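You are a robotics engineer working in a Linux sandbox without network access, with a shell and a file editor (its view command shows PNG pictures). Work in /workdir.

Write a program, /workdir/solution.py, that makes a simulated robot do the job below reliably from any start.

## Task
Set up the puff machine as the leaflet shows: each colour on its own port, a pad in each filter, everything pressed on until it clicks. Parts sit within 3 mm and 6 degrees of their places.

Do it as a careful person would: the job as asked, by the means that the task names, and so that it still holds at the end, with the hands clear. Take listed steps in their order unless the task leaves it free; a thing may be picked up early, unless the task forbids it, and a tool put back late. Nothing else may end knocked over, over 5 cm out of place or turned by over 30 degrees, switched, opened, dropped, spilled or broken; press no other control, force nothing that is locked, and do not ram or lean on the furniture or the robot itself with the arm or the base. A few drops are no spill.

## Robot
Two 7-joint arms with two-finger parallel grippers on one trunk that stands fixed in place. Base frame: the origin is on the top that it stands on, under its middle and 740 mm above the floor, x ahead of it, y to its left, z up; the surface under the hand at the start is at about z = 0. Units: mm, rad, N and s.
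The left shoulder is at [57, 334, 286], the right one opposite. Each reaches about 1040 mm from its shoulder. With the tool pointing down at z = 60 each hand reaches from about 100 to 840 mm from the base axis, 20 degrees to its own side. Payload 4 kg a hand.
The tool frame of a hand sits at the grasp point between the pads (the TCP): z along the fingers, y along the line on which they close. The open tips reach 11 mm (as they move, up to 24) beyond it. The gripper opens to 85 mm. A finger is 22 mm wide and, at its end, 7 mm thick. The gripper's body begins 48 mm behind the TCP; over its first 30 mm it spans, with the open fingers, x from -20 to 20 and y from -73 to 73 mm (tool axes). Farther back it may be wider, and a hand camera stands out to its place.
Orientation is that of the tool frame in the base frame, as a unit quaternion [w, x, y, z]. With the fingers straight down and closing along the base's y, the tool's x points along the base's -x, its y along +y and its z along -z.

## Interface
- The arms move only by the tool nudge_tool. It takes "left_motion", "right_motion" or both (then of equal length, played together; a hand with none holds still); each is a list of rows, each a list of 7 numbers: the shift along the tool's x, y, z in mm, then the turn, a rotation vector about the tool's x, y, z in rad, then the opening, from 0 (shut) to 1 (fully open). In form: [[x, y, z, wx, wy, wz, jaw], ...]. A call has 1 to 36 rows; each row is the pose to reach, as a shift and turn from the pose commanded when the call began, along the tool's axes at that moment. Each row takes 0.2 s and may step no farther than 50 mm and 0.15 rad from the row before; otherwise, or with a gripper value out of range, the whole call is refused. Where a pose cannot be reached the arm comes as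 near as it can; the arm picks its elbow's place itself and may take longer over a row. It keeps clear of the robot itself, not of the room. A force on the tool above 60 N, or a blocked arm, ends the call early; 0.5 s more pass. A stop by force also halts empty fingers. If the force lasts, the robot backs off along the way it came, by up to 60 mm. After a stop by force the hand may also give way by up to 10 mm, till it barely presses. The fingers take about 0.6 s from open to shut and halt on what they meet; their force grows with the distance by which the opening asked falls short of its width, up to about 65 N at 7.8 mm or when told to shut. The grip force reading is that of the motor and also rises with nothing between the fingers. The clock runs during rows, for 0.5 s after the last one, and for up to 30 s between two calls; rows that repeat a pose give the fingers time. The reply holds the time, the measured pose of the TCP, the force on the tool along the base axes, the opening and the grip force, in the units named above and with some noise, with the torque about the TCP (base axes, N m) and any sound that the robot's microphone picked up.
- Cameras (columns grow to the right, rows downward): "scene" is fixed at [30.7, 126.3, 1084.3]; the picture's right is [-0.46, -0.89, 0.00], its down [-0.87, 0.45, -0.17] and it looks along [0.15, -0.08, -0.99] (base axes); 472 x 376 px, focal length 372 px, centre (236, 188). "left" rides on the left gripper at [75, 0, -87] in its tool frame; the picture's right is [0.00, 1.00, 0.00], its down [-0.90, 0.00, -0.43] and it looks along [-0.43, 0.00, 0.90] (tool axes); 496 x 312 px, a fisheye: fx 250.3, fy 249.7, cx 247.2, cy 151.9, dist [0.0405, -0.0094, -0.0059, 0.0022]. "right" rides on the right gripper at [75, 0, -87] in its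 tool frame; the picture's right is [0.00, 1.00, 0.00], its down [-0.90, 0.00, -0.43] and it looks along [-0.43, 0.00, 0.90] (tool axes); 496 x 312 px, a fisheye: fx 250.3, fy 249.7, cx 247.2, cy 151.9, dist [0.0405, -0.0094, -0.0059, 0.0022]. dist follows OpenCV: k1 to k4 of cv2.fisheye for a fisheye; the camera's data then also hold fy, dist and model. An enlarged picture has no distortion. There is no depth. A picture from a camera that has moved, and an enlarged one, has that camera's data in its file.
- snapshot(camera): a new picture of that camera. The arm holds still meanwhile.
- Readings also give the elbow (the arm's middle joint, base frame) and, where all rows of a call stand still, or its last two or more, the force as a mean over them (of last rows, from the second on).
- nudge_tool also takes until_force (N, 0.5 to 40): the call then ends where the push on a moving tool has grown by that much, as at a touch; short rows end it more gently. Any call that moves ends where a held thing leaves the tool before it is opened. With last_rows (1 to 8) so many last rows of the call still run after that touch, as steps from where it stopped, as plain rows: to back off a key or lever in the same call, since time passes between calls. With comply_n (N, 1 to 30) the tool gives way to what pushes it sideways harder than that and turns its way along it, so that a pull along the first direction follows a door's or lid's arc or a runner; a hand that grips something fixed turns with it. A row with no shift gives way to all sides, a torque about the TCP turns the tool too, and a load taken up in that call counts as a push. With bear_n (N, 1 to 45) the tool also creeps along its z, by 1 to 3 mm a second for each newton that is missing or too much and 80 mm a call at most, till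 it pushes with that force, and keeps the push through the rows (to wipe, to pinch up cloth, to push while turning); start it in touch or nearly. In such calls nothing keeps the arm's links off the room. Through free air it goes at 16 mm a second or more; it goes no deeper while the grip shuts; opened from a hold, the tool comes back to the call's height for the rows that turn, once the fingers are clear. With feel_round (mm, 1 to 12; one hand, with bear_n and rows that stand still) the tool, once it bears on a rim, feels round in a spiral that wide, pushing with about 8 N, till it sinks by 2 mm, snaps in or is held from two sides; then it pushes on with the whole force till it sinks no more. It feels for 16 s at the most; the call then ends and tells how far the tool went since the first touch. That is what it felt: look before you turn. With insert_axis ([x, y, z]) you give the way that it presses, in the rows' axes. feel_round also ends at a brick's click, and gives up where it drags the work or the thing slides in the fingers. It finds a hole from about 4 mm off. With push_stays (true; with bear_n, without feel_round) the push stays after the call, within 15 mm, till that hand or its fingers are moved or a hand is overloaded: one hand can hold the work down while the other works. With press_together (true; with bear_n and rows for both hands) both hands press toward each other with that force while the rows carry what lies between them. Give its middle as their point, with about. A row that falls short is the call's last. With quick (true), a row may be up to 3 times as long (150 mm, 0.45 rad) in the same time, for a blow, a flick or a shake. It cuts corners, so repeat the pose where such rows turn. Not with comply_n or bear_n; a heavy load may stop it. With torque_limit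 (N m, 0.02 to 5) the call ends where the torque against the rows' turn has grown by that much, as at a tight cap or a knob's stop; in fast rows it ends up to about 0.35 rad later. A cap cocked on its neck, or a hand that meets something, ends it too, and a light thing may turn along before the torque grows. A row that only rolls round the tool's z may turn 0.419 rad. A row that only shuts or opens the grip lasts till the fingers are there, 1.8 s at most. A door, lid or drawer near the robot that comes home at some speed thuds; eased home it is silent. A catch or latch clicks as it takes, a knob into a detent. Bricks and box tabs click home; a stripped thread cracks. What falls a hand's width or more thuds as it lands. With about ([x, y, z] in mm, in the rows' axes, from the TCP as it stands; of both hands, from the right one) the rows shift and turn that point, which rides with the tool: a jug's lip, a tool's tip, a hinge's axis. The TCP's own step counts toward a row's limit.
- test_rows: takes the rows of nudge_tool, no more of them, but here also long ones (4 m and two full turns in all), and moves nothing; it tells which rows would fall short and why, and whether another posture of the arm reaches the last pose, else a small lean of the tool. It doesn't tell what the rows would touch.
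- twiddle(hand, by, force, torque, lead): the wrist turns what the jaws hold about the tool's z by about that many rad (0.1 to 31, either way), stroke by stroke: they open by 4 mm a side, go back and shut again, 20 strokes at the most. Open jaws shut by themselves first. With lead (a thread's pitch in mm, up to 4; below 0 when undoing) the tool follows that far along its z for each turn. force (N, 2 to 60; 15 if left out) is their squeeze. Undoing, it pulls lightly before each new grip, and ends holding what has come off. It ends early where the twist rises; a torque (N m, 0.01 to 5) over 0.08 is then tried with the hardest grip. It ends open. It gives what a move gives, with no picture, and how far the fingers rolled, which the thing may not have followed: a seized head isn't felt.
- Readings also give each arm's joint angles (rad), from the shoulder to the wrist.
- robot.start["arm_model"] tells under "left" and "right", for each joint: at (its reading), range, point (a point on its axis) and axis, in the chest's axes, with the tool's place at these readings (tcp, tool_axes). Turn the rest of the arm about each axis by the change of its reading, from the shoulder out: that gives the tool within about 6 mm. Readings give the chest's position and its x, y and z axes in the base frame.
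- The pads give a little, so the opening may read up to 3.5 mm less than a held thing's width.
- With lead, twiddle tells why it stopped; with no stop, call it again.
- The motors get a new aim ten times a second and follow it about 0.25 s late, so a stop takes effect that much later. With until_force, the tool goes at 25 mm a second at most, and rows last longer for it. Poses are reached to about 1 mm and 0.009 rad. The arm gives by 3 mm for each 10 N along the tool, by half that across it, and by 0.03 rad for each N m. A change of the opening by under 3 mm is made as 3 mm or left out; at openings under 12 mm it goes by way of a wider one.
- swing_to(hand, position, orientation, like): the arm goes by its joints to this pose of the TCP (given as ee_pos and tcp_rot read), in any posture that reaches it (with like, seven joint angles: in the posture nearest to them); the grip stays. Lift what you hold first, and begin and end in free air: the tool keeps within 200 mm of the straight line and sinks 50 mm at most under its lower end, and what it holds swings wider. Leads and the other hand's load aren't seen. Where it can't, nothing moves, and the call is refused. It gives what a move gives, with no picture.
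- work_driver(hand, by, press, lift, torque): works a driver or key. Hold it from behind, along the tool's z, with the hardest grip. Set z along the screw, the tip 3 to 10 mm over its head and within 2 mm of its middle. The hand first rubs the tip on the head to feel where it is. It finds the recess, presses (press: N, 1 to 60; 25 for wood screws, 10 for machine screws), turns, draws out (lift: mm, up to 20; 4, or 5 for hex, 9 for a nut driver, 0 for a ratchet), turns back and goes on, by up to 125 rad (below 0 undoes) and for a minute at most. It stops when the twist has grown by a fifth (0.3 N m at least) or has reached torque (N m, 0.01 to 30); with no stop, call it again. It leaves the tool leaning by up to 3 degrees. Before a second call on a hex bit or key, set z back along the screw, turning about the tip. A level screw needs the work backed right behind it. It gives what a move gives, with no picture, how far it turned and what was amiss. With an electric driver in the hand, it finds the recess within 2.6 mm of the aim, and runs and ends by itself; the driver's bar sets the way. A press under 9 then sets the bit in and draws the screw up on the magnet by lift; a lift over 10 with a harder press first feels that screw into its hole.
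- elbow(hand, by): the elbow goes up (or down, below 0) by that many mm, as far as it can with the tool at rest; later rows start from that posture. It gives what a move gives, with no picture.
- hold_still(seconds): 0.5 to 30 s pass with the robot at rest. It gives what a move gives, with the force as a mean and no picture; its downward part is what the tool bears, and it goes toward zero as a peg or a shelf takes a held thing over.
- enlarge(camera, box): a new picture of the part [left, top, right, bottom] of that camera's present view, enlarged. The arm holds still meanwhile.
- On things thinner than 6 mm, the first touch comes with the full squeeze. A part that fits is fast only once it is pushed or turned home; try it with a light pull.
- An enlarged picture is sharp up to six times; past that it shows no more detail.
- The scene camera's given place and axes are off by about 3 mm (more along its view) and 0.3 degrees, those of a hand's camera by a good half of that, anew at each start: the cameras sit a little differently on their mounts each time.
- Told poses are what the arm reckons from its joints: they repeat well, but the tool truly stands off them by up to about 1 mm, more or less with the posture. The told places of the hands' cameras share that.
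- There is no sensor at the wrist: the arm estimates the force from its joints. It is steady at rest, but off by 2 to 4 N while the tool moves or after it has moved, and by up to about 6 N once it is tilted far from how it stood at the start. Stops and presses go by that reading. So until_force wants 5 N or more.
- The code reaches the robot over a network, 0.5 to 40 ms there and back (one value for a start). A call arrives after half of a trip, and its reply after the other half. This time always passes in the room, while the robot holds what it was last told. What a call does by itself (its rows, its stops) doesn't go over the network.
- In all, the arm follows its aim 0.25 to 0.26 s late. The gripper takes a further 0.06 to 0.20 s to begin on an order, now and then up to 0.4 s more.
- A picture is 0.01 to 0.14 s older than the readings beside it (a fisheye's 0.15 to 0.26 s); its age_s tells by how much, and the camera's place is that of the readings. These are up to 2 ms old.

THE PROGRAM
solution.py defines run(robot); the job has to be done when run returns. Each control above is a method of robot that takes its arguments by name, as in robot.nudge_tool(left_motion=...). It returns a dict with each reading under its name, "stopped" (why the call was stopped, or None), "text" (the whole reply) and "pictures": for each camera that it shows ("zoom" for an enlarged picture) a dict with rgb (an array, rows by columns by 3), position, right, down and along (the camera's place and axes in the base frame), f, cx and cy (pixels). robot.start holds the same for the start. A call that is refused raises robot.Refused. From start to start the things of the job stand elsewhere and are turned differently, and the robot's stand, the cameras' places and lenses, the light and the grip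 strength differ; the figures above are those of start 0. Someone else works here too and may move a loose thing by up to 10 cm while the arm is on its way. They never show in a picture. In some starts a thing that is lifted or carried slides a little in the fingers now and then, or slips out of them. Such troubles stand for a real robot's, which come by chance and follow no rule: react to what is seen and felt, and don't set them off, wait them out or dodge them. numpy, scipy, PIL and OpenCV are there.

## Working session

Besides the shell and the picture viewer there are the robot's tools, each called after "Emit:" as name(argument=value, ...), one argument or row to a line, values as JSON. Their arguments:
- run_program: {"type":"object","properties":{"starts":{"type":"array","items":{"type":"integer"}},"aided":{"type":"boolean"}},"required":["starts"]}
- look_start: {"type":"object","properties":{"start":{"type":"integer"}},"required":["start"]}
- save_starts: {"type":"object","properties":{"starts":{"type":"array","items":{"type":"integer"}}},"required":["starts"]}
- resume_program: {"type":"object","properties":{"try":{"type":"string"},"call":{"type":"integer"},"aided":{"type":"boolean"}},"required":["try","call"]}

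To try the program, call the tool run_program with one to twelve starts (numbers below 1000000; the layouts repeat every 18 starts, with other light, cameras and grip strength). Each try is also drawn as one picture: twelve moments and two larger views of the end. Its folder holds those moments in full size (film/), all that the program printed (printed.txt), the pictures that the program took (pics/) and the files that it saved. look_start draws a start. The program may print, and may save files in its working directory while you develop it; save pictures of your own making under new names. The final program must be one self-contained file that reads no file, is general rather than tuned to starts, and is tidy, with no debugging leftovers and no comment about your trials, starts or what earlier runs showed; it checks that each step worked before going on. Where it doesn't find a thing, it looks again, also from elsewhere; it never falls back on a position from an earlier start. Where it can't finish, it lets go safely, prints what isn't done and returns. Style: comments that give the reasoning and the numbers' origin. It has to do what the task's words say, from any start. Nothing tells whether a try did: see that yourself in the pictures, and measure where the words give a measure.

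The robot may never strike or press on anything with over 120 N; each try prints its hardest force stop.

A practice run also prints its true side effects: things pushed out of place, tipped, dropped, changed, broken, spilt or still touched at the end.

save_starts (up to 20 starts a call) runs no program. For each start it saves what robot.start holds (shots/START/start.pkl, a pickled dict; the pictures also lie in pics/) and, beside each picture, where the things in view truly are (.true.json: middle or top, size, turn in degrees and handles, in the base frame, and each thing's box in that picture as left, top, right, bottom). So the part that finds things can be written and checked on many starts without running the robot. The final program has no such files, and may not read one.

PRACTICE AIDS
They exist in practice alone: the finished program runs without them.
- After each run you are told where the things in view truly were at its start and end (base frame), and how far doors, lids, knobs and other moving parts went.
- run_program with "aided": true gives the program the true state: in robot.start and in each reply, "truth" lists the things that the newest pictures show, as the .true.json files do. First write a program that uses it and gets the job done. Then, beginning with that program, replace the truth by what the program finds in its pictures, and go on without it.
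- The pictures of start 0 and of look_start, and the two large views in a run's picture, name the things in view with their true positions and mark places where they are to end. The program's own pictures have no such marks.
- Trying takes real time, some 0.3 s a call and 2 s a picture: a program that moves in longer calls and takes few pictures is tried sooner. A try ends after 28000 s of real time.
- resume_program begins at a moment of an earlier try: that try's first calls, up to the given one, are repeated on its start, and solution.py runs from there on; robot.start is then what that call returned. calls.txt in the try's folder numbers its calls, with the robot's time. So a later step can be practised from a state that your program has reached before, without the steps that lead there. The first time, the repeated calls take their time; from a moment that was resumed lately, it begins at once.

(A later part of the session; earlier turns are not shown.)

```bash
cd /workdir; cat src/g_parts.py
```

```text
# ---------------------------------------------------------------- finding and measuring the parts

class Thing:
    """A part or port at a pose. quality tells how well it matched its last picture, 0 to 1."""

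    def __init__(self, kind, colour, foot, axis=EZ):
        self.kind, self.colour, self.shape = kind, colour, SHAPES[kind]
        self.foot, self.axis = np.array(foot, float), unit(axis)
        self.quality = 0.0

    def __str__(self):
        return self.kind if self.kind in ("pad", "flow tube") else f"{self.colour} {self.kind}"

    @property
    def middle(self):
        return self.at(self.shape.length / 2)

    @property
    def bottom(self):
        return self.foot[2] + self.shape.lowest(self.axis)

    @property
    def tilt(self):
        return angle(self.axis, EZ)

    def at(self, height):
        return self.foot + height * self.axis

    def put(self, foot, axis):
        other = Thing(self.kind, self.colour, foot, axis)
        other.quality = self.quality
        return other

    def turned(self, axis):
        """About its middle."""
        return self.put(self.middle - unit(axis) * self.shape.length / 2, axis)

    def lowered(self, floor, view):
        """Shifted along the line of sight till it rests at that height, if one is given."""
        sight = unit(self.middle - view.eye)
        return self if floor is None else self.put(self.foot + sight * (floor - self.bottom) / min(sight[2], -0.3), self.axis)

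    def rated(self, quality):
        self.quality = float(quality)
        return self

    def carried(self, position, axes):
        """From the tool frame into the base frame."""
        return self.put(position + axes @ self.foot, axes @ self.axis)

    def in_tool(self, position, axes):
        return self.put((self.foot - position) @ axes, self.axis @ axes)

    def solids(self, grown=0.0):
        return [drum(r + grown, low - grown, high + grown, self.foot, frame_of(self.axis))
                for r, low, high in self.shape.drums]

    def hulls(self, drums):
        """For each of the drums, points round both its ends."""
        circle = np.array([level(a) for a in np.arange(24) * np.pi / 12]) @ frame_of(self.axis).T
        return [np.vstack([self.at(low) + r * circle, self.at(high) + r * circle]) for r, low, high in drums]


def paint(outlines, size):
    """A mask of the convex hulls of lists of pixel positions."""
    mask = np.zeros(size[::-1], np.uint8)
    for pixels in outlines:
        corners = np.round((np.clip(pixels, -3000, 3000) - 0.5) * 8).astype(np.int32)
        cv2.fillConvexPoly(mask, cv2.convexHull(corners), 1, shift=3)
    return mask


def find_edges(thing, view, reach, blockers):
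    """Looks for the thing's edges within reach (mm) of where its pose puts them.

    Returns the points in view, the way across each edge, how far that way the picture has it,
    how sure that is (0 to 1) and which points are on the silhouette.
    """
    axes = frame_of(thing.axis)
    local, across, outer = thing.shape.edges((view.eye - thing.foot) @ axes)
    points, across = thing.foot + local @ axes.T, across @ axes.T
    seen = view.frames(points - reach * across) & view.frames(points + reach * across)
    # Starting a little toward the eye, so that what it stands on or in doesn't hide it.
    lifted = points + 1.5 * unit(view.eye - points)
    for side in (-0.7, 0.7):
        seen &= ~blockers.hides(lifted + side * across, view.eye)
    local, points, across, outer = local[seen], points[seen], across[seen], outer[seen]
    if len(points) == 0:
        return points, across, np.zeros(0), np.zeros(0), outer
    pixel = np.linalg.norm(thing.middle - view.eye) / view.f[0]
    blur = max(0.14, 0.1 * reach, 0.6 * pixel)
    offsets = np.linspace(-1, 1, 61) * (reach + 2.5 * blur)
    cell = offsets[1] - offsets[0]
    profiles = view.sample(view.rgb, points[:, None] + offsets[:, None] * across[:, None])
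    slope = ndimage.gaussian_filter1d(profiles, blur / cell, axis=1, order=1) / cell
    # Scaled to the share of the brightness by which a sharp step would change it.
    scale = 2.5 * np.hypot(blur, 1.3 * pixel)
    strength = scale * np.linalg.norm(slope, axis=2) / (np.linalg.norm(profiles, axis=2).mean(axis=1)[:, None] + 25)
    if thing.colour != "white":
        # On the silhouette its own colour has to end; shadows and other things' edges don't do that.
        low, high = thing.shape.painted[0][1], thing.shape.painted[-1][2]
        own = outer & (local[:, 2] >= low) & (local[:, 2] <= high)
        ending = -scale * ndimage.gaussian_filter1d(tint(profiles, thing.colour), 2 * blur / cell, axis=1, order=1) / cell
        strength[own] = (0.5 * np.minimum(strength, 0.5) * (0.4 + np.clip(ending / 0.08, 0, 1.6))
                         + np.maximum(ending, 0) * (reach > 1.5))[own]
    inner = strength[:, 1:-1]
    peaks = (inner > strength[:, :-2]) & (inner >= strength[:, 2:]) & (np.abs(offsets[1:-1]) <= reach)
    k = 1 + (peaks * inner / (1 + (offsets[1:-1] / reach) ** 2)).argmax(axis=1)
    before, peak, after = (strength[np.arange(len(k)), k + d] for d in (-1, 0, 1))
    shift = offsets[k] + cell * np.clip(0.5 * (after - before) / np.maximum(2 * peak - before - after, 1e-6), -1, 1)
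    sure = peaks.any(axis=1) * np.clip((peak - 0.02) / 0.07, 0, 1)
    if thing.kind == "pad" and reach > 1.2:     # its faint rim would latch onto its white face, 2.5 mm in
        sure *= np.hypot(local[:, 0], local[:, 1]) < 18
    return points, across, shift, sure, outer


def colour_share(thing, view, blockers):
    """How much of the thing's painted side that is in view shows its colour."""
    points = np.vstack([thing.at(height) + 0.7 * (hull[:24:3] - thing.at(low))
                        for (_, low, high), hull in zip(thing.shape.painted, thing.hulls(thing.shape.painted))
                        for height in np.linspace(low, high, 4)])
    points = points[view.frames(points) & ~blockers.hides(points + 3 * unit(view.eye - points), view.eye)]
    if len(points) < 4:
        return 1.0
    rgb = view.sample(view.rgb, points[None])[0]
    if thing.colour == "white":
        return float(np.mean(np.maximum(tint(rgb, "red"), tint(rgb, "green")) < 0.15))
    return float(np.mean(tint(rgb, thing.colour) > 0.04))


def fit(thing, view, blockers, reaches=(3, 2, 1.3, 0.9, 0.7), loose=(15, 15, 15), wobble=0.3, floor=None,
        loose_axes=np.eye(3), anchor=None, square_to=None):
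    """The pose near the given one whose edges lie on those of the picture.

    loose (mm, along loose_axes, at the height anchor on its axis) and wobble (rad) tell how well
    the given pose is known; floor is the height that its lowest point rests on, square_to a
    direction that its axis is square to.
    """
    first, anchor = thing, thing.shape.length / 2 if anchor is None else anchor
    for reach in reaches:
        points, across, shift, sure, outer = find_edges(thing, view, reach, blockers)
        if sure.sum() < 8:
            return first.put(first.foot, first.axis).rated(0.0)
        # The unknowns: a shift of its middle and a turn about two pivots through that.
        middle, pivots = thing.middle, frame_of(thing.axis)[:, :2]
        rows = np.column_stack([across, np.cross(points - middle, across) @ pivots])
        scaled = loose_axes.T / np.reshape(loose, (3, 1))
        known_rows = np.vstack([scaled @ np.hstack([np.eye(3), np.cross(pivots.T, thing.at(anchor) - middle).T]),
                                np.eye(5)[3:] / wobble])
        known = np.r_[scaled @ (first.at(anchor) - thing.at(anchor)), np.cross(thing.axis, first.axis) @ pivots / wobble]
        if square_to is not None:
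            known_rows = np.vstack([known_rows, np.r_[0, 0, 0, np.cross(thing.axis, square_to) @ pivots] / 0.005])
            known = np.r_[known, -thing.axis @ square_to / 0.005]
        if floor is not None:
            rise = [(thing.shape.lowest(turn(0.02 * p) @ thing.axis) - thing.shape.lowest(turn(-0.02 * p) @ thing.axis))
                    / 0.04 - thing.shape.length / 2 * np.cross(p, thing.axis)[2] for p in pivots.T]
            known_rows = np.vstack([known_rows, np.r_[EZ, rise] / 0.1])
            known = np.r_[known, (floor - thing.bottom) / 0.1]
        change = np.zeros(5)
        for spread in (0.8, 0.4, 0.3, 0.25):
            # Edge points are good to some 0.2 mm, but neighbours err alike: ten count as one.
            weight = sure / (1 + ((shift - rows @ change) / (spread * reach)) ** 2) ** 2 / (10 * 0.2 ** 2)
            change = np.linalg.solve(rows.T @ (weight[:, None] * rows) + known_rows.T @ known_rows,
                                     rows.T @ (weight * shift) + known_rows.T @ known)
        axis = turn(pivots @ change[3:]) @ thing.axis
        thing = thing.put(middle + change[:3] - axis * thing.shape.length / 2, axis)
    close = 0.3 + 0.5 * np.linalg.norm(thing.middle - view.eye) / view.f[0]
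    matched = sure / (1 + ((shift - rows @ change) / close) ** 4)
    # Edges alone would find a pad in the bore of an empty cup.
    return thing.rated(matched.sum() / (len(matched) + 6) * min(colour_share(thing, view, blockers) / 0.35, 1))


def polish(thing, view, blockers, floor=None):
    """Fits again from other tilts: a disc seen nearly along its axis looks much alike in several."""
    for _ in range(3):
        sight = unit(view.eye - thing.middle)
        axes = [thing.axis, 2 * (thing.axis @ sight) * sight - thing.axis]
        axes += [turn(0.22 * frame_of(thing.axis) @ level(a)) @ thing.axis for a in np.arange(4) * np.pi / 2]
        best = max((fit(thing.turned(axis).lowered(floor, view), view, blockers, (2, 1.3, 0.9, 0.7),
                        loose=(15, 15, 6), floor=floor) for axis in axes), key=lambda each: each.quality)
        if best.quality < thing.quality + 0.015:
            break
        thing = best
    return thing


def floors_under(point, view, things, fixtures):
    """The heights of the table and of the flat tops that a thing seen toward the point may lie on."""
    def over(height):
        return view.at_height(view.project(point), height + 9)

    floors = {0.0} | {fixture.top for fixture in fixtures if fixture.carries(over(fixture.top))}
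    for thing in things:
        top = thing.at(thing.shape.length)
        if thing.shape.radius > 15 and thing.tilt < 0.1 and apart(over(top[2]), top) < thing.shape.radius + 4:
            floors.add(round(top[2]))
    return floors


# The tilts (degrees) in which each kind can come to rest, alone or leaning on something.
RESTS = {"cup": (0, 17, 35, 163, 180), "cover": (0, 17, 35, 90, 148, 180), "seal": (0, 65, 90, 115, 180),
         "e-cigarette": (0, 90), "pad": (0, 22, 90), "flow tube": (0, 90)}
IN_BLOCK = {"e-cigarette": 4.0, "flow tube": 12.0}      # the foot's height when it stands in a block
KINDS = {"red": ("cup", "cover", "seal", "e-cigarette"), "green": ("cup", "cover", "seal", "e-cigarette"),
         "white": ("pad", "flow tube")}


class Patch:
    """A picture round one spot, redrawn square to the line of sight at 1 mm to the pixel."""
    SIZE = 240

    def __init__(self, view, spot):
        self.view, self.spot = view, spot
        self.axes, self.distance = frame_of(unit(spot - view.eye)), np.linalg.norm(spot - view.eye)
        self.points = self.point(np.dstack(np.meshgrid(*[np.arange(self.SIZE) + 0.5] * 2)))
        self.framed = view.frames(self.points)
        self.rgb = view.sample(view.rgb, self.points)

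    def point(self, pixels):
        return self.spot + (pixels - self.SIZE / 2) @ self.axes[:, :2].T

    def project(self, points):
        local = (points - self.view.eye) @ self.axes
        return local[..., :2] / local[..., 2:] * self.distance + self.SIZE / 2

    def silhouette(self, thing, drums=None):
        return paint([self.project(hull) for hull in thing.hulls(drums or thing.shape.painted)], (self.SIZE,) * 2)

    def behind(self, solids):
        """Where the solids hide the spot's height."""
        way = self.points[::2, ::2].reshape(-1, 3) - self.view.eye
        ends = self.view.eye + way * (self.spot[2] - self.view.eye[2]) / np.minimum(way[:, 2:], -1)
        hidden = Space(solids).hides(ends, self.view.eye).reshape(self.SIZE // 2, -1).astype(np.uint8)
        return cv2.dilate(cv2.resize(hidden, (self.SIZE,) * 2), np.ones((5, 5))) > 0

    def shows(self, colour, table):
        """0 to 1: how surely each pixel has the colour. table marks pixels that may be bare table."""
        if colour != "white":
            return np.clip((tint(self.rgb, colour) - 0.05) / 0.07, 0, 1) * self.framed
        grey = self.rgb.min(axis=2)
        bare = grey[table & (grey > 0.8 * self.rgb.max(axis=2))]
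        ground = np.percentile(bare, 60) if len(bare) else 255
        return np.clip((grey / (ground + 1) - 1.06) / 0.08, 0, 1) * self.framed


def guesses(patch, evidence, colour, kinds, floors):
    """Slides each kind's silhouette in each resting pose over the evidence; gives the best few."""
    found, leeway = [], 32
    for kind, floor in itertools.product(kinds, floors):
        shape = SHAPES[kind]
        centre = (shape.painted[0][1] + shape.painted[-1][2]) / 2
        for tilt in np.radians(RESTS[kind]):
            bottom = IN_BLOCK[kind] if tilt == 0 and kind in IN_BLOCK else floor
            tried = []
            for heading in np.radians(np.arange(0, 360, 12) if np.sin(tilt) > 0.01 else [0]):
                axis = np.cos(tilt) * EZ + np.sin(tilt) * level(heading)
                height = bottom - shape.lowest(axis) + centre * axis[2]
                seen_at = patch.view.at_height(patch.view.project(patch.spot), height)
                mask = patch.silhouette(Thing(kind, colour, seen_at - centre * axis, axis))
                x, y, w, h = cv2.boundingRect(mask)
                if w == 0:
                    continue
                x0, y0 = max(x - leeway, 0), max(y - leeway, 0)
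                scores = cv2.matchTemplate(evidence[y0:y + h + leeway, x0:x + w + leeway],
                                           mask[y:y + h, x:x + w].astype(np.float32), cv2.TM_CCORR)
                _, score, _, (dx, dy) = cv2.minMaxLoc(scores)
                pixel = patch.view.project(patch.point(np.array([x0 + dx - x, y0 + dy - y]) + patch.SIZE / 2))
                tried.append((score, Thing(kind, colour, patch.view.at_height(pixel, height) - centre * axis, axis)))
            tried.sort(key=lambda pair: -pair[0])
            # A silhouette often looks alike from two sides; the edges will tell.
            found += tried[:1] + [pair for pair in tried if angle(pair[1].axis, tried[0][1].axis) > 0.5][:1]
    found.sort(key=lambda pair: -pair[0])
    return [thing for score, thing in found if score > max(0.7 * found[0][0], 40)][:18]


def recognise(view, spot, colour, kinds, known, fixtures):
    """What of the colour lies at the spot besides the known things, as a fitted Thing, or None."""
    patch = Patch(view, spot)
    solids = view.robot_solids + [solid for other in known + fixtures for solid in other.solids()]
    pale = view.robot_solids + [solid for other in fixtures if other.kind != "machine" for solid in other.solids()]
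    floors = floors_under(spot, view, known, fixtures)
    hidden = patch.behind(solids)
    shown = patch.shows(colour, patch.framed & ~hidden)
    if colour == "white":
        shown[patch.behind(pale)] = 0
    for thing in known:
        if thing.colour == colour and apart(thing.middle, spot) < 250:
            shown[cv2.dilate(patch.silhouette(thing), np.ones((3, 3))) > 0] = 0
    evidence = np.where(hidden | ~patch.framed, shown, 2.5 * shown - 1.5).astype(np.float32)
    blockers = Space(solids)

    def score(thing):
        return max(evidence[patch.silhouette(thing) > 0].sum(), 0) ** 0.5 * thing.quality * (thing.bottom > -9)

    fitted = [fit(guess, view, blockers, loose=(15, 15, 6)) for guess in guesses(patch, evidence, colour, kinds, floors)]
    fitted = sorted((thing for thing in fitted if thing.quality > 0.35), key=score)[-2:]
    best = max((polish(thing, view, blockers) for thing in fitted), key=score, default=None)
    return best if best and best.quality > 0.45 and score(best) > 0 else None


def blobs(view, colour, known, fixtures):
    """Where a view shows the colour apart from the known things: (point, area in mm^2) each."""
    masked = [fixture for fixture in fixtures
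              if fixture.kind == "leaflet" or (fixture.kind == "block" and colour == "white")]
    free = view.free * view.clear_of([solid for fixture in masked for solid in fixture.solids()] or ROBOT_BASE)
    for thing in known:
        if thing.colour == colour and view.frames(thing.middle, -60):
            margin = 1 + 2 * int(1.5 + 2 * view.f[0] / np.linalg.norm(thing.middle - view.eye))
            own = paint([view.project(hull) for hull in thing.hulls(thing.shape.drums)], view.size)
            free = free * (1 - cv2.dilate(own, np.ones((margin, margin))))
    if colour == "white":
        window = min(1 + 2 * int(60 * view.f[0] / view.eye[2]), 255)
        mask = (lightness(view.rgb, window) > 0.11) & (tint(view.rgb, "blue") > -0.3)
    else:
        mask = tint(view.rgb, colour) > 0.13
    _, _, stats, centres = cv2.connectedComponentsWithStats((mask * free).astype(np.uint8))
    found = []
    for (_, _, width, height, count), centre in zip(stats[1:], centres[1:] + 0.5):
        point = view.at_height(centre, 14)
        pixel = np.linalg.norm(point - view.eye) / view.f[0]
        least = 250 if colour == "white" else 30
        if count >= 6 and least < count * pixel ** 2 < 8000 and max(width, height) * pixel < 190:
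            found.append((point, count * pixel ** 2))
    return found


def calibrate(hand, views, ports):
    """Finds the error of the hand camera's told place together with the ports' places.

    The views are from all round and from two heights: only the true camera place lets each
    port stand at the same spot in all of them. Returns the ports as this hand reckons them.
    """
    ports, error = [port.put(port.foot, EZ) for port in ports], np.zeros(6)
    blockers = [Space(view.robot_solids) for view in views]
    # As the task states: about 2 mm and 0.2 degrees; the ports' places are free.
    firmness = 1 / np.r_[[2.0] * 3, [0.003] * 3, [20.0] * 2 * len(ports)]
    for reach in (6, 4, 2.5, 1.5, 1, 0.8):
        rows, shifts, sures = [], [], []
        for view, blocking in zip(views, blockers):
            view.correct(error)
            for k, port in enumerate(ports):
                points, across, shift, sure, outer = find_edges(port, view, reach, blocking)
                row = np.zeros((len(points), len(firmness)))
                row[:, :3] = -across @ view.axes
                row[:, 3:6] = -np.cross(points - view.eye, across) @ view.axes
                row[:, 6 + 2 * k:8 + 2 * k] = across[:, :2]
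                rows.append(row)
                shifts.append(shift)
                sures.append(sure * (outer | (reach < 2)))
        rows, shift, sure = np.vstack(rows), np.concatenate(shifts), np.concatenate(sures)
        change = np.zeros(len(firmness))
        for spread in (1.0, 0.6, 0.4):
            weight = sure / (1 + ((shift - rows @ change) / (spread * reach)) ** 2) ** 2 / (10 * 0.25 ** 2)
            change = np.linalg.solve(rows.T @ (weight[:, None] * rows) + np.diag(firmness ** 2),
                                     rows.T @ (weight * shift) - firmness ** 2 * np.r_[error, 0 * change[6:]])
        error = error + change[:6]
        for port, step in zip(ports, change[6:].reshape(-1, 2)):
            port.foot[:2] += step
    matched = (sure * (np.abs(shift - rows @ change) < 0.5)).sum() / max(len(sure), 1)
    if matched < 0.4:
        raise Trouble(f"the ports match only {matched:.0%} of their edges in the {hand.side} camera")
    hand.camera_error = error
    return [port.rated(matched) for port in ports]
```

```bash
cd /workdir; cat src/h_scene.py
```

```text
# ---------------------------------------------------------------- getting about without touching

def spare(clearance, least, ample):
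    """A cost: infinite below the least clearance, 1 there, 0 from the ample one on."""
    return np.inf if clearance < least else max((ample - clearance) / (ample - least), 0) ** 2


class Scene:
    """What is known to stand where, and the two hands moving and looking among it."""

    def __init__(self, robot):
        readings = dict(robot.start)
        self.hands = [Hand(robot, readings, side) for side in ("left", "right")]
        self.fixtures, self.loose = [], []
        self.stacks = {}            # by colour: the port and what is fitted on it
        self.failed_stances = []    # others are preferred from then on
        self.last_seen = {}         # by kind and colour: where a part went missing
        # Walls aren't mapped; a rectangle square to the table is known to be free of them. At
        # first it holds the hands, the arms' columns, the way back of the mast and the work's place.
        self.indoors = np.array([hand.pose[0] for hand in self.hands] + [385 * EY, -385 * EY, -160 * EX, 520 * EX])
        self.table_axes = np.eye(3)[:, :2]
        self.rests = {hand: self.rest_angles(hand, 0.0) for hand in self.hands}

    def other(self, hand):
        return self.hands[hand is self.hands[0]]

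    def things(self):
        return self.loose + [thing for stack in self.stacks.values() for thing in stack]

    def solids(self, without=()):
        return [solid for item in self.fixtures + self.things() if item not in without for solid in item.solids()]

    def obstacles(self, hand, without=()):
        """What this hand has to keep clear of while the other rests."""
        other = self.other(hand)
        return Space(ROBOT_BASE + self.solids(without) + other.solids(self.rests[other]))

    def outdoors(self, points, radius=0.0):
        """How far balls round the points stand out of the rectangle known to be free of walls."""
        known, points = self.indoors @ self.table_axes, points @ self.table_axes
        return np.maximum(np.maximum(known.min(axis=0) - points, points - known.max(axis=0)).max(axis=-1) + radius, 0)

    def arm_room(self, space, hand, angles):
        """The room round the arm's links (some 52 mm thick from their axes) and their way out of doors."""
        elbow, wrist, position, axes = hand.forward(angles)
        arm = np.vstack([np.linspace(position - 200 * axes[:, 2], wrist, 4), np.linspace(wrist, elbow, 8)[1:],
                         np.linspace(elbow, hand.shoulder, 9)[1:5]])
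        return min(space.distance(arm, 110).min(), arm[:, 2].min()) - 52, self.outdoors(arm, 52).max()

    def clearances(self, space, hand, angles, gap):
        """Room round fingers, gripper body and arm; the fingers' height; the way out of doors."""
        position, axes = hand.forward(angles)[2:]
        fingers, body = (position + points @ axes.T for points in gripper_skin(round(gap)))
        arm, outdoors = self.arm_room(space, hand, angles)
        return (space.distance(fingers, 30).min(), min(space.distance(body, 40).min(), body[:, 2].min()),
                arm, fingers[:, 2].min(), max(self.outdoors(body).max(), outdoors))

    def crowding(self, space, hand, angles, gap, tight=True):
        """The cost of a posture's nearness to things. Only gripping may come tight."""
        fingers, body, arm, height, outdoors = self.clearances(space, hand, angles, gap)
        if height < (0.5 if tight else 30) or (outdoors > 10 and not tight):
            return np.inf
        return (4 * spare(fingers, *((0.8, 6) if tight else (18, 30)))
                + 3 * spare(body, *((3.5, 18) if tight else (18, 40))) + 2 * spare(arm, 5, 45) + (outdoors / 6) ** 2)

    def rest_angles(self, hand, outward):
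        """Drawn in and high, turned outward by so much, the camera toward the middle."""
        heading = outward * hand.outward
        position = hand.shoulder * (1, 1, 0) + 215 * level(heading) + 400 * EZ
        return hand.joints(position, about_z(heading + hand.outward * np.pi / 2) @ DOWN)[0]

    def choose_rests(self):
        for hand in self.hands:
            for outward in (1.2, 0.9, 0.6, 0.3, 0.0):
                angles = self.rest_angles(hand, outward)
                if self.clearances(Space(ROBOT_BASE), hand, angles, FULL_GAP)[4] == 0 or outward == 0:
                    self.rests[hand] = angles
                    break

    def rest(self, hand):
        position, axes = hand.forward(self.rests[hand])[2:]
        if np.linalg.norm(hand.pose[0] - position) > 15:
            self.travel(hand, position, axes, make_room=False)

    def route(self, space, hand, position, axes):
        """The lowest way to a pose that has room, as lists of joint angles between its corners."""
        ends = [hand.pose, (position, axes)]
        first, last = (hand.joints(*pose)[0] for pose in ends)
        load = skin(hand.load.solids(), 12) if hand.load else None

        def room(angles):
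            fingers, body, arm, height, outdoors = self.clearances(space, hand, angles, hand.gap)
            if load is not None:
                _, _, tcp, tool = hand.forward(angles)
                points = tcp + load @ tool.T
                fingers, height = min(fingers, space.distance(points, 30).min()), min(height, points[:, 2].min())
            return min(fingers, body, arm + 10, height), outdoors

        def raised(pose, height):
            for rise in np.linspace(max(height - pose[0][2], 0), 0, 6):
                angles, cost = hand.joints(pose[0] + rise * EZ, pose[1])
                if cost < np.inf:
                    break
            return angles

        def ways():
            """Straight, then ever higher, then by way of upright poses; the roll is done early or late."""
            for rise in (0, 50, 100, 160, 230):
                yield [raised(pose, min(min(ends[0][0][2], position[2]) + rise, 400)) for pose in ends]
            grid = [hand.shoulder * (1, 1, 0) + radius * level(-inward * hand.outward) + height * EZ for inward, radius, height
                    in itertools.product((0, 0.4, 0.8, 1.2), (270, 400, 540), (200, 300, 400))]
            grid.sort(key=lambda via: sum(np.linalg.norm(via - pose[0]) for pose in ends))
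            for via, rise, roll in itertools.product(grid, (0, 80), ((first[6] + last[6]) / 2, first[6], last[6])):
                angles, cost = hand.joints(via, about_z(np.arctan2(*(via - hand.shoulder)[1::-1])) @ DOWN)
                if cost < np.inf:
                    before, after = (raised(pose, min(pose[0][2] + rise, via[2])) for pose in ends)
                    yield [before, np.r_[angles[:6], roll], after]

        (room_first, out_first), (room_last, out_last) = room(first), room(last)
        wanted, allowed = min(20, room_first - 1, room_last - 1), max(out_first, out_last, 5)
        needed, best = min(4, wanted), None
        for number, corners in enumerate(ways()):
            if best and needed > (wanted if number < 5 else min(wanted, 12)):      # a detour has to be worth it
                break
            corners = [first, *corners, last]
            legs = [hand.arc(a, b) for a, b in zip(corners, corners[1:]) if np.abs(a - b).max() > 1e-3] or [[last]]
            path = np.vstack([first] + legs)
            samples, least = np.vstack([path[1:], (path[1:] + path[:-1]) / 2]), wanted
            for k in np.argsort(np.arange(len(samples)) % 5, kind="stable"):       # coarse first
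                clear, outdoors = room(samples[k])
                least = min(least, clear, wanted - 2 * (outdoors - allowed))
                if least < needed:
                    break
            else:
                needed, best = least + 1, legs
        if best is None:
            raise Trouble(f"the {hand.side} hand has no clear way to {position.round()}")
        return best

    def rows_without_harm(self, space, hand, path):
        """How many steps of a path the creeping elbow keeps off walls, things and the joints' limits."""
        def strain(angles):
            room, outdoors = self.arm_room(space, hand, angles)
            return max(outdoors, 25 - room, 200 * (np.abs(angles) + 0.1 - JOINT_LIMITS).max(), 0)

        for k, actual in enumerate(hand.drift(zip(*hand.forward(path)[2:]))):
            if strain(actual) > strain(path[k]) + 12:
                return k
        return len(path)

    def travel(self, hand, position, axes, make_room=True):
        if make_room:
            self.rest(self.other(hand))
        space = Space(ROBOT_BASE + self.solids() + self.other(hand).solids())
        # The arm lags its aim and so cuts corners; a repeated pose lets it catch up.
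        path = np.vstack([[*leg, leg[-1]] for leg in self.route(space, hand, position, axes)])[:-1]
        while len(path):
            count = self.rows_without_harm(space, hand, path)
            if count < min(3, len(path)):       # a swing on the spot sets the elbow upright again
                hand.swing(*hand.pose)
                count = max(self.rows_without_harm(space, hand, path), 3)
            stretch, path = np.vstack([hand.joints(*hand.pose)[0], path[:count]]), path[count:]
            poses = list(zip(*hand.forward(stretch)[2:]))
            stopped = hand.follow(poses[1:])
            if stopped:
                if "blocked" in stopped:
                    reached = np.abs(stretch - hand.joints(*hand.pose)[0]).max(axis=1).argmin()
                    hand.follow(poses[max(reached - 3, 0):reached + 1][::-1])
                raise Trouble(f"the {hand.side} hand was stopped on its way: {stopped}")
        # The next move starts best with an upright elbow, but a swing would loosen the hold on a load.
        if not hand.load and np.linalg.norm(hand.reading("elbow") - hand.forward(hand.joints(position, axes)[0])[0]) > 75:
            hand.swing(position, axes)
        if np.linalg.norm(hand.pose[0] - position) > 10 or angle(hand.pose[1][:, 0], axes[:, 0]) > 0.1:
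            raise Trouble(f"the {hand.side} hand did not get to {position.round()}")

    def picture(self, hand, control, **arguments):
        # A picture is up to 0.26 s older than its camera data, so the arm has to come to rest first.
        hand.call("hold_still", seconds=0.5)
        picture = hand.call(control, camera=hand.side, **arguments)["pictures"]["zoom" if arguments else hand.side]
        return View(picture, hand, hand.solids_in_own_view() + self.other(hand).solids() + ROBOT_BASE)

    def snapshot(self, hand):
        return self.picture(hand, "snapshot")

    def close_up(self, hand, points, margin):
        """An enlarged picture of the points with a margin (mm) round them."""
        position, axes = hand.pose
        local = ((np.atleast_2d(points) - position) @ axes - CAMERA) @ CAMERA_AXES
        distance = np.linalg.norm(local, axis=1, keepdims=True)
        pixels = (248, 154) + 255 * np.arccos(local[:, 2:] / distance) * unit(local[:, :2])
        low, high = (pixels - 255 * margin / distance).min(axis=0), (pixels + 255 * margin / distance).max(axis=0)
        half = int(np.clip((high - low).max() / 2, 42, 155))       # six times is as sharp as it gets
        x, y = np.clip((low + high) / 2, half, np.array([496, 312]) - half).astype(int).tolist()
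        return self.picture(hand, "enlarge", box=[x - half, y - half, x + half, y + half])

    def vantages(self, hand, spot, distance, rolls=12):
        """Poses that have the spot in the middle of the picture, with their joint angles and costs."""
        heading = np.arctan2(*(spot - hand.shoulder)[1::-1])
        leans, turns = np.array(list(itertools.product((0, 0.3, 0.6, 0.85, -0.3), np.arange(rolls) + 0.5))).T
        axes = about_z(heading) @ about_y(-leans) @ about_z(turns * 2 * np.pi / rolls) @ DOWN
        positions = spot - axes @ (CAMERA + distance * CAMERA_AXES[:, 2])
        angles, costs = hand.joints(positions, axes)
        slant = np.arccos(-(axes @ CAMERA_AXES[:, 2])[:, 2])
        return positions, axes, angles, costs + np.abs(leans) + ((slant - 0.45) / 0.3) ** 2

    def approach(self, spot, distance, unlike=(), hands=None):
        """Takes a camera to where it sees the spot well, if it can from another side than before."""
        around = spot + np.array([0 * EZ] + [14 * level(a) for a in np.arange(8) * np.pi / 4])
        sight = Space(ROBOT_BASE + self.solids([thing for thing in self.things() if apart(thing.middle, spot) < 20]))
        around = around[sight.distance(around, 5) > 0]
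        options = []
        for hand in hands or self.hands:
            now = hand.joints(*hand.pose)[0]
            resting = np.abs(now - self.rests[hand]).max() < 0.2
            for scale in (1, 1.3):
                for position, axes, angles, cost in zip(*self.vantages(hand, spot, scale * distance)):
                    eye = position + axes @ CAMERA
                    cost += 0.25 * np.abs(angles - now).max() + 0.5 * resting + 3 * (scale - 1)
                    cost += sum(6 * max(1 - angle(eye - spot, before - spot) / 0.7, 0) for before in unlike)
                    options.append((cost, hand, position, axes, angles, eye))
        spaces, best = {hand: self.obstacles(hand) for hand in self.hands}, (np.inf,)
        for cost, hand, position, axes, angles, eye in sorted(options, key=lambda option: option[0]):
            if cost >= best[0]:
                break
            cost += self.crowding(spaces[hand], hand, angles, FULL_GAP, tight=False)
            cost += 8 * sight.hides(around, eye).mean() if len(around) else 0
            if cost < best[0]:
                best = (cost, hand, position, axes)
        if best[0] == np.inf:
            raise Trouble(f"no camera gets to see {spot.round()}")
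        _, hand, position, axes = best
        if hand.load is None and hand.opening < FULL_GAP:
            hand.set_opening(FULL_GAP)
        self.travel(hand, position, axes)
        return hand
```

```bash
cd /workdir; cat src/i_survey.py src/j_grips.py
```

```text
# ---------------------------------------------------------------- learning what is where

# The leaflet's steps in its order: the kind and the colour of the port that it goes over.
STEPS = [(kind, colour) for kind in ("cup", "pad", "cover", "seal", "e-cigarette") for colour in ("red", "green")]
STEPS.append(("flow tube", "white"))


def own_colour(kind, port_colour):
    return "white" if kind in KINDS["white"] else port_colour


class Survey(Scene):
    """Finds the fixtures and the parts, and finds again what has been moved or dropped."""

    def start_up(self):
        """Both hands straight up over the tallest thing (the leaflet, 265 mm), then to rest."""
        for hand in self.hands:
            position, axes = hand.pose
            hand.go(np.r_[position[:2], max(position[2], 385)], axes)
        for hand in sorted(self.hands, key=lambda hand: -hand.outward * hand.pose[0][1]):
            # A hand starts at its roll joint's limit, at either end of the range.
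            position, axes = hand.pose
            roll = hand.angles[6]
            axes = axes @ about_z(-np.sign(roll) * max(abs(roll) - 1.6, 0))
            if not hand.swing(position, axes):
                hand.go(position, axes)
            self.travel(hand, *hand.forward(self.rests[hand])[2:], make_room=False)

    def panorama(self, hand, station):
        """Four snapshots all round from one place; the camera slants, so they cover the table."""
        heading = np.arctan2(*(station - hand.shoulder)[1::-1])
        poses = [about_z(heading + (k + 0.5) * np.pi / 2) @ DOWN for k in range(4)]
        roll = hand.joints(*hand.pose)[0][6]
        views = []
        for axes in sorted(poses, key=lambda axes: -np.sign(roll) * hand.joints(station, axes)[0][6]):
            self.travel(hand, station, axes)
            views.append(self.snapshot(hand))
        return views

    @staticmethod
    def balance(hand, views):
        """Most of what the camera sees is the grey table, which gives its colour cast."""
        points = table_grid(10)[25:70, 50:130].copy()
        pixels = np.vstack([view.sample(view.picture["rgb"], points)[view.sample(view.free, points) > 0.99]
                            for view in views]) + 1.0
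        hand.colour_cast = np.median(pixels / pixels.mean(axis=1, keepdims=True), axis=0)
        for view in views:
            view.balance(hand.colour_cast)

    def find_fixtures(self):
        """Returns the snapshots that it took."""
        views, found = [], None
        for x, y in ((400, 170), (520, 60), (280, 100)):
            for hand in self.hands:
                views += self.panorama(hand, np.array([x, y * hand.outward, 400.0]))
                self.balance(hand, [view for view in views if view.hand is hand])
            found = find_machine(views)
            if found is None:
                continue
            machine, ports = found
            leaflet = find_leaflet(views, machine)
            self.fixtures = [machine] + ([leaflet] if leaflet else [])
            self.fixtures += find_blocks(views, self.fixtures)
            self.stacks = {colour: [Thing("port", colour, foot)] for colour, foot in ports.items()}
            if len(self.fixtures) == 4:
                break
        if not self.fixtures:
            raise Trouble("the machine was not found")
        self.table_axes = self.fixtures[0].axes[:, :2]
        known = np.vstack([fixture.corners() for fixture in self.fixtures] + [380 * EY, -380 * EY, 520 * EX])
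        self.indoors = np.vstack([self.indoors, find_table(views, self.fixtures, known)])
        return views

    def calibrate_cameras(self, views):
        """Also places the ports exactly, and the machine's body by them."""
        machine, ports = self.fixtures[0], [stack[0] for stack in self.stacks.values()]
        tops = np.array([port.at(14) for port in ports])
        found = []
        for hand in self.hands[::-1]:
            space, poses = self.obstacles(hand), []
            # High enough to pass over e-cigarettes in the blocks, which aren't placed yet.
            for distance, rolls in ((235, (1, 4, 7, 10)), (370, (2, 8))):
                positions, axes, angles, costs = self.vantages(hand, tops.mean(axis=0), distance)
                for roll in rolls:
                    tried = {k: costs[k] + abs(k % 12 - roll) + self.crowding(space, hand, angles[k], FULL_GAP, False)
                             for k in range(len(costs))
                             if abs(k % 12 - roll) <= 1 and costs[k] < np.inf and positions[k][2] > 140}
                    k = min(tried, key=tried.get, default=None)
                    if k is not None and tried[k] < np.inf:
                        poses.append((angles[k][6], positions[k], axes[k]))
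            if len(poses) < 3:
                continue
            close, side = [], np.sign(hand.joints(*hand.pose)[0][6])
            for _, position, axes in sorted(poses, key=lambda pose: -side * pose[0]):
                self.travel(hand, position, axes)
                close.append(self.close_up(hand, tops, 26))
            found.append(calibrate(hand, close, ports))
            views.append(self.snapshot(hand))
        if not found:
            raise Trouble("no hand gets over the machine")
        for port, measured in zip(ports, zip(*found)):
            port.foot = np.mean([each.foot for each in measured], axis=0)
        for view in views:
            view.correct(view.hand.camera_error)
        # The ports stand on the body's middle line, the outer ones 35 mm from its ends.
        first, *_, last = sorted((port.foot for port in ports), key=lambda foot: foot @ machine.axes[:, 0])
        machine = Fixture("machine", [*(first + last)[:2] / 2, np.arctan2(*(last - first)[1::-1])])
        machine.size[0] = apart(first, last) / 2 + 35.5
        self.fixtures[0] = machine
        pale = [np.log(view.rgb.min(axis=2) + 4) for view in views]
        self.fixtures = [Fixture("block", settle_outline(views, pale, old.place, block_outline, (3, 2, 2), 0.3)[0])
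                         if old.kind == "block" else old for old in self.fixtures]

    def missing(self, colour):
        """The kinds of this colour of which not all are known."""
        held = [hand.load for hand in self.hands if hand.load]
        return [kind for kind in KINDS[colour] if (2 if kind == "pad" else 1) > sum(
            (thing.kind, thing.colour) == (kind, colour) for thing in self.things() + held)]

    def note(self, thing):
        """Takes a part in; a record of it at another place is out of date then."""
        same = [old for old in self.loose if (old.kind, old.colour) == (thing.kind, thing.colour)]
        if thing.kind not in self.missing(thing.colour):
            if not same:
                return
            self.loose.remove(min(same, key=lambda old: apart(old.middle, thing.middle)))
        self.loose.append(thing)
        self.indoors = np.vstack([self.indoors, thing.middle - thing.shape.radius, thing.middle + thing.shape.radius])

    def rested(self, thing, view, without=()):
        """The size in one picture gives the height to some 3 mm; what it rests on gives it exactly.

        Of poses that match about as well, the plainer one is taken: flat on a top, then leaning.
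        """
        others = [other for other in self.things() if other not in without]
        blockers = Space(view.robot_solids + self.solids(without))
        if thing.kind in IN_BLOCK and thing.tilt < 0.1 and thing.bottom < 24:
            return fit(thing.turned(EZ).lowered(IN_BLOCK[thing.kind], view), view, blockers,
                       (4, 2.5, 1.5, 1, 0.8), loose=(3, 3, 0.1), wobble=0.015)
        options = [(0, polish(thing, view, blockers))] if thing.bottom > 4 else []
        for floor in floors_under(thing.middle, view, others, self.fixtures):
            if thing.bottom - floor > 15 or (floor - thing.bottom > 15 and floor > 0):
                continue
            leaning = polish(fit(thing.lowered(floor, view), view, blockers, floor=floor), view, blockers, floor)
            options.append((0.04, leaning))
            if abs(leaning.axis[2]) > 0.9:
                options.append((0.12, fit(leaning.turned(EZ * leaning.axis[2]).lowered(floor, view), view, blockers,
                                          wobble=1e-4, floor=floor)))
            elif abs(leaning.axis[2]) < 0.25:
                options.append((0.12, fit(leaning.turned(leaning.axis * (1, 1, 0)).lowered(floor, view), view, blockers,
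                                          floor=floor, square_to=EZ)))
        # No part lies inside a pad; what seems to, lies on it.
        pads = [other for other in others if other.kind == "pad"]
        best = max(options, key=lambda pair: pair[0] + pair[1].quality - 0.3 * any(
            apart(pad.middle, pair[1].middle) < 20 and pair[1].bottom < pad.middle[2] for pad in pads))[1]
        return best.turned(-best.axis) if best.kind == "pad" and best.axis[2] < 0 else best     # its faces are alike

    def take_in(self, view, spot, colour, radius=45):
        """Recognises what the picture shows of the colour near the spot."""
        tried = []
        for _ in range(4):
            near = [(area, point) for point, area in blobs(view, colour, self.things(), self.fixtures)
                    if apart(point, spot) < radius + np.sqrt(area) / 2 and all(apart(point, p) > 4 for p in tried)]
            if not near:
                break
            point = max(near, key=lambda pair: pair[0])[1]
            tried.append(point)
            thing = recognise(view, point, colour, KINDS[colour], self.things(), self.fixtures)
            if thing and view.frames(thing.middle, 10):
                self.note(self.rested(thing, view))

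    def look_at_block(self, block, unlike=()):
        """Finds what stands in its holes; returns where the camera was."""
        holes = block.origin + np.outer(BLOCK_HOLES, block.axes[:, 0])
        # From its side, so that the things in it don't hide each other.
        ends = [block.origin + 300 * EZ + side * 140 * block.axes[:, 0] for side in (-1, 1)]
        hand = self.approach(block.origin + 50 * EZ, 330, [*ends, *unlike])
        view = self.close_up(hand, np.vstack([holes + 24 * EZ, holes + 108 * EZ]), 22)
        for colour in KINDS:
            for kind in set(self.missing(colour)) & set(IN_BLOCK):
                blockers = Space(view.robot_solids + self.solids())
                tried = [fit(Thing(kind, colour, hole + IN_BLOCK[kind] * EZ), view, blockers, (4, 2.5, 1.5, 1, 0.8),
                             loose=(3, 3, 0.1), wobble=0.01) for hole in holes]
                painted = [thing for thing in tried if thing.quality > 0.4 and (colour == "white" or np.median(tint(
                    view.sample(view.rgb, np.linspace(thing.at(35), thing.at(85), 9)[None]), colour)) > 0.15)]
                if painted:
                    self.note(max(painted, key=lambda thing: thing.quality))
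        return view.eye

    def follow_up(self, views, colours, visited):
        """Goes to look closely at what the snapshots show of missing parts."""
        for colour in colours:
            while self.missing(colour):
                seen = [blob for view in views for blob in blobs(view, colour, self.things(), self.fixtures)]
                points = np.array([point for point, _ in seen])
                options = []
                for point, area in seen:
                    eyes = [eye for old, old_colour, eye in visited if old_colour == colour and apart(old, point) < 25]
                    # A part lies still in all views; ghosts of tall or far things don't.
                    votes = min((np.linalg.norm(points - point, axis=1) < 15).sum(), 3)
                    reach = min(apart(point, hand.shoulder) for hand in self.hands)
                    if len(eyes) < 2 and reach < 1000 and point[0] > 0 and self.outdoors(point) < 200:
                        unlike_pad = abs(np.log(area / 950)) if colour == "white" else -np.log(area) / 8
                        options.append((3 * len(eyes) - votes + unlike_pad + self.outdoors(point) / 100, point, eyes))
                if not options or sum(old_colour == colour for _, old_colour, _ in visited) > 14:
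                    break
                _, point, eyes = min(options, key=lambda option: option[0])
                visited.append((point, colour, point + 300 * EZ))
                try:
                    hand = self.approach(point, 290, eyes)
                except Trouble:
                    continue
                view = self.close_up(hand, point, 72)
                visited[-1] = (point, colour, view.eye)
                for each in KINDS:
                    if self.missing(each):
                        self.take_in(view, point, each)

    def survey(self):
        self.start_up()
        views = self.find_fixtures()
        self.choose_rests()
        self.calibrate_cameras(views)
        for block in self.fixtures:
            if block.kind == "block":
                self.look_at_block(block)
        self.follow_up(views, KINDS, [])
        self.choose_rests()

    def search(self, kind, colour, near=None):
        """Looks for a missing part: where it was last, then all over the table."""
        machine, visited = self.fixtures[0], []
        spots = [] if near is None else [near * (1, 1, 0)] * 2
        spots += [machine.origin + machine.axes @ (x, y, 0)
                  for x in (0, -280, 280, -520, 520) for y in (-130, 130)]
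        blocks = [block for block in self.fixtures if block.kind == "block" and kind in IN_BLOCK and near is None]
        for block in blocks:
            eyes = []
            while kind in self.missing(colour) and len(eyes) < 2:
                eyes.append(self.look_at_block(block, eyes))
        eyes = []
        for spot in spots:
            if kind not in self.missing(colour):
                return
            try:
                hand = self.approach(spot, 400, eyes[-1:])
            except Trouble:
                continue
            view = self.snapshot(hand)
            eyes.append(view.eye)
            self.follow_up([view], [colour], visited)


# ---------------------------------------------------------------- planning grips

@dataclasses.dataclass
class Grip:
    """How a kind of part is held and where it ends. Heights on the part count from its foot."""
    width: float        # across the wall that the pads bear on
    wall: tuple         # from and to which height that wall runs
    lowest: tuple       # how far down the fingers may reach and still clear the socket
    opening: float      # asked of the fingers: shut, but for the soft pad and the rubber seal
    gap: float          # what the fingers then read
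    seat: float         # the foot's height over the table once it is fitted
    entry: float        # how far above that it meets its socket


GRIPS = {"cup": Grip(50, (13.6, 23.2), (9, 12.5, 5), 0, 49.5, 44.3, 12),
         "pad": Grip(40, (1, 13), (6.6,), 36, 40, 68, 5),
         "cover": Grip(52.5, (0, 17), (3,), 0, 52, 68.3, 5),
         "seal": Grip(19, (9, 25), (10.3,), 14, 16.5, 88.3, 9),
         "e-cigarette": Grip(8.5, (30, 104), (70,), 0, 9.5, 99.3, 14),
         "flow tube": Grip(21.8, (82, 92), (74,), 0, 21.5, 44.3, 12)}
HOVER = 85.0        # from this far above, the camera sees past the fingers and what they hold


@dataclasses.dataclass
class Hold:
    """A part in the tool frame, with width, opening and gap as in a Grip."""
    part: Thing
    width: float
    opening: float
    gap: float
    cost: float = 0.0
    fitting: bool = True        # else the fingers are over its foot, and it can only be moved


def wall_holds(kind, colour, wall, lowests):
    """Across a stretch of its wall, the tool at all slants from along its axis to square to it."""
    grip, found = GRIPS[kind], {}
    tip, wall = tip_reach(grip.gap), np.arange(*wall, 0.25)
    body = Space(gripper(round(grip.gap))[1][4:])
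    for degrees, lowest, lying in itertools.product(range(-90, 91, 15), lowests, (False, True)):
        sin, cos = np.sin(np.radians(degrees)), np.cos(np.radians(degrees))
        axis, onward = np.array([sin, 0, -cos]), np.copysign(1, sin) * np.array([cos, 0, sin])
        # How far the tips' middle goes past the axis: on a lying part their corner stays off the table.
        past = np.arange(min(grip.width / 2 - 1.3 - 11 * cos, 14) if lying and degrees else 14, -12, -0.5)
        feet = tip * EZ - np.outer(past, onward) - (lowest + 11 * abs(sin)) * axis
        x, _, z = np.moveaxis(feet[:, None] + np.outer(wall, axis), -1, 0)
        # The length of wall on the 22 by 37 mm pads; near their edges it counts for less.
        contact = 0.25 * (np.clip(np.minimum(tip - z, 11 - np.abs(x)) / 4, 0, 1) * (tip - z < 37)).sum(axis=1)
        k = np.argmax(np.minimum(contact, 15) - 0.01 * np.abs(x.mean(axis=1)))
        part = Thing(kind, colour, feet[k], axis)
        if contact[k] > 2 and body.distance(skin(part.solids(), 5), 5).min() > 2:
            cost = 10 / min(contact[k], 15) + (degrees / 60) ** 2 + 0.3 * lowests.index(lowest) + 0.4 * (degrees != 0)
            found[degrees, lowest, round(past[k])] = Hold(part, grip.width, grip.opening, grip.gap, cost)
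    return list(found.values())


@functools.lru_cache(maxsize=None)
def holds(kind, colour):
    """All ways to hold a part, best first."""
    grip, length = GRIPS[kind], SHAPES[kind].length
    found = wall_holds(kind, colour, grip.wall, grip.lowest)
    if length < 40:
        # A short part may have fallen on its head, or lie so that only its ends are free.
        wall = (length - grip.wall[1], length - grip.wall[0])
        for hold in wall_holds(kind, colour, wall, (max(wall[0] - 3, 2),)):
            found.append(dataclasses.replace(hold, part=hold.part.turned(-hold.part.axis), cost=hold.cost + 1, fitting=False))
        for axis in (EY, -EY):
            foot = (tip_reach(length) - min(grip.width / 2 - 1.5, 20)) * EZ - axis * length / 2
            found.append(Hold(Thing(kind, colour, foot, axis), length, length - 4, length - 1, 3, False))
    return sorted(found, key=lambda hold: hold.cost)


@dataclasses.dataclass
class Stance:
    """A hand's pose for taking or leaving a part, with the opening that there is room for."""
    cost: float
    hand: Hand
    hold: Hold
    position: np.ndarray
    axes: np.ndarray
    opening: float

    def raised(self, height):
        """On the way in and out: as near to upright as the fingers' planes allow."""
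        return self.position + height * unit(EZ - self.axes[2, 1] * self.axes[:, 1]), self.axes


class Planner(Survey):
    """Chooses hand, hold and turn so that there is room both where a part lies and where it goes."""

    def seat(self, kind, port):
        """The part as it will sit over the port of that colour."""
        return Thing(kind, own_colour(kind, port), np.r_[self.stacks[port][0].foot[:2], GRIPS[kind].seat])

    def stance(self, space, hand, hold, thing, most=np.inf, inertia=0.0):
        """The best turn about the thing's axis for a hold, or None if all cost more than most."""
        axes = frame_of(thing.axis) @ about_z(np.arange(72) * np.pi / 36) @ frame_of(hold.part.axis).T
        positions = thing.foot - axes @ hold.part.foot
        ups = unit(EZ - axes[:, 2, 1:2] * axes[:, :, 1])
        angles, costs = hand.joints(positions, axes)
        lean, roll = np.arccos(np.clip(-axes[:, 2, 2], -1, 1)), np.abs(axes[:, 2, 1])
        costs = (costs + 0.5 * hand.joints(positions + HOVER * ups, axes)[1] + (lean / 1.1) ** 2 + 2 * roll
                 + inertia * np.abs(angles - hand.joints(*hand.pose)[0]).max(axis=1))
        for failed in self.failed_stances:
            alike = np.minimum(np.abs(axes[:, :, 1] @ failed.axes[:, 1]), axes[:, :, 2] @ failed.axes[:, 2])
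            costs += (np.linalg.norm(positions - failed.position, axis=1) < 35) * (2 * (alike > 0.95) + (failed.hand is hand))
        tips = positions[:, 2] + (axes[:, 2] @ gripper_skin(round(hold.gap))[0].T).min(axis=1)
        costs[(tips < 0.5) | (roll > 0.7)] = np.inf
        best = None
        for k in np.argsort(costs):
            if costs[k] >= most:
                break
            shut = costs[k] + self.crowding(space, hand, angles[k], hold.gap) / 2
            for room, penalty in ((16, 0), (10, 0.7), (6, 2), (3.5, 5)):
                if shut + penalty >= most:
                    break
                cost = shut + penalty + self.crowding(space, hand, angles[k], hold.width + room) / 2
                if cost < most and roll[k] > 0.05:      # a slanted way in is not clear by itself
                    higher = hand.joints(positions[k] + 25 * ups[k], axes[k])[0]
                    cost += self.crowding(space, hand, higher, hold.width + room) / 2
                if cost < most:
                    most, best = cost, Stance(cost, hand, hold, positions[k], axes[k], hold.width + room)
        return best

    def buried(self, thing, without):
        """Whether another loose part lies over this one."""
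        others = [solid for other in self.loose if other not in (thing, *without) for solid in other.solids()]
        if not others:
            return False
        points, space = skin(thing.solids(), 5), Space(others)
        now, *lifted = (space.distance(points + rise * EZ, 5).min() for rise in (0, 6, 12, 20))
        return min(lifted) < min(now - 1, -2)

    def plan(self, thing, port=None, without=(), hands=None):
        """The stance for taking the thing so that it can then be fitted over that port, or None."""
        if self.buried(thing, without):
            return None
        best, most, without = None, np.inf, [thing, *without]
        spaces = {hand: (self.obstacles(hand, without), self.obstacles(hand, without + self.stacks.get(port, [])))
                  for hand in hands or self.hands}
        for hold, hand in itertools.product(holds(thing.kind, thing.colour), spaces):
            if hold.cost >= most:
                break
            if port and not hold.fitting:
                continue
            taking = self.stance(spaces[hand][0], hand, hold, thing, most - hold.cost, inertia=0.25)
            if taking is None:
                continue
            taking.cost += hold.cost
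            if port:        # the holds are made to clear the stack that the part goes on
                leaving = self.stance(spaces[hand][1], hand, hold, self.seat(thing.kind, port), most - taking.cost)
                taking.cost += leaving.cost if leaving else np.inf
            if taking.cost < most:
                best, most = taking, taking.cost
        return best

    def free_spots(self, without=()):
        """Bare places on the table, the roomiest and nearest to the middle first."""
        points = table_grid(25).reshape(-1, 3)
        points = points[(self.outdoors(points, 70) == 0) & (points[:, 0] > 150)]
        room = Space(ROBOT_BASE + self.solids(without)).distance(points + 15 * EZ, 130)
        costs = -room + 0.15 * np.linalg.norm(points - (430, 0, 0), axis=1)
        spots = []
        for k in np.argsort(costs):
            if room[k] > 45 and all(apart(points[k], spot) > 70 for spot in spots):
                spots.append(points[k])
        return spots[:8]
```

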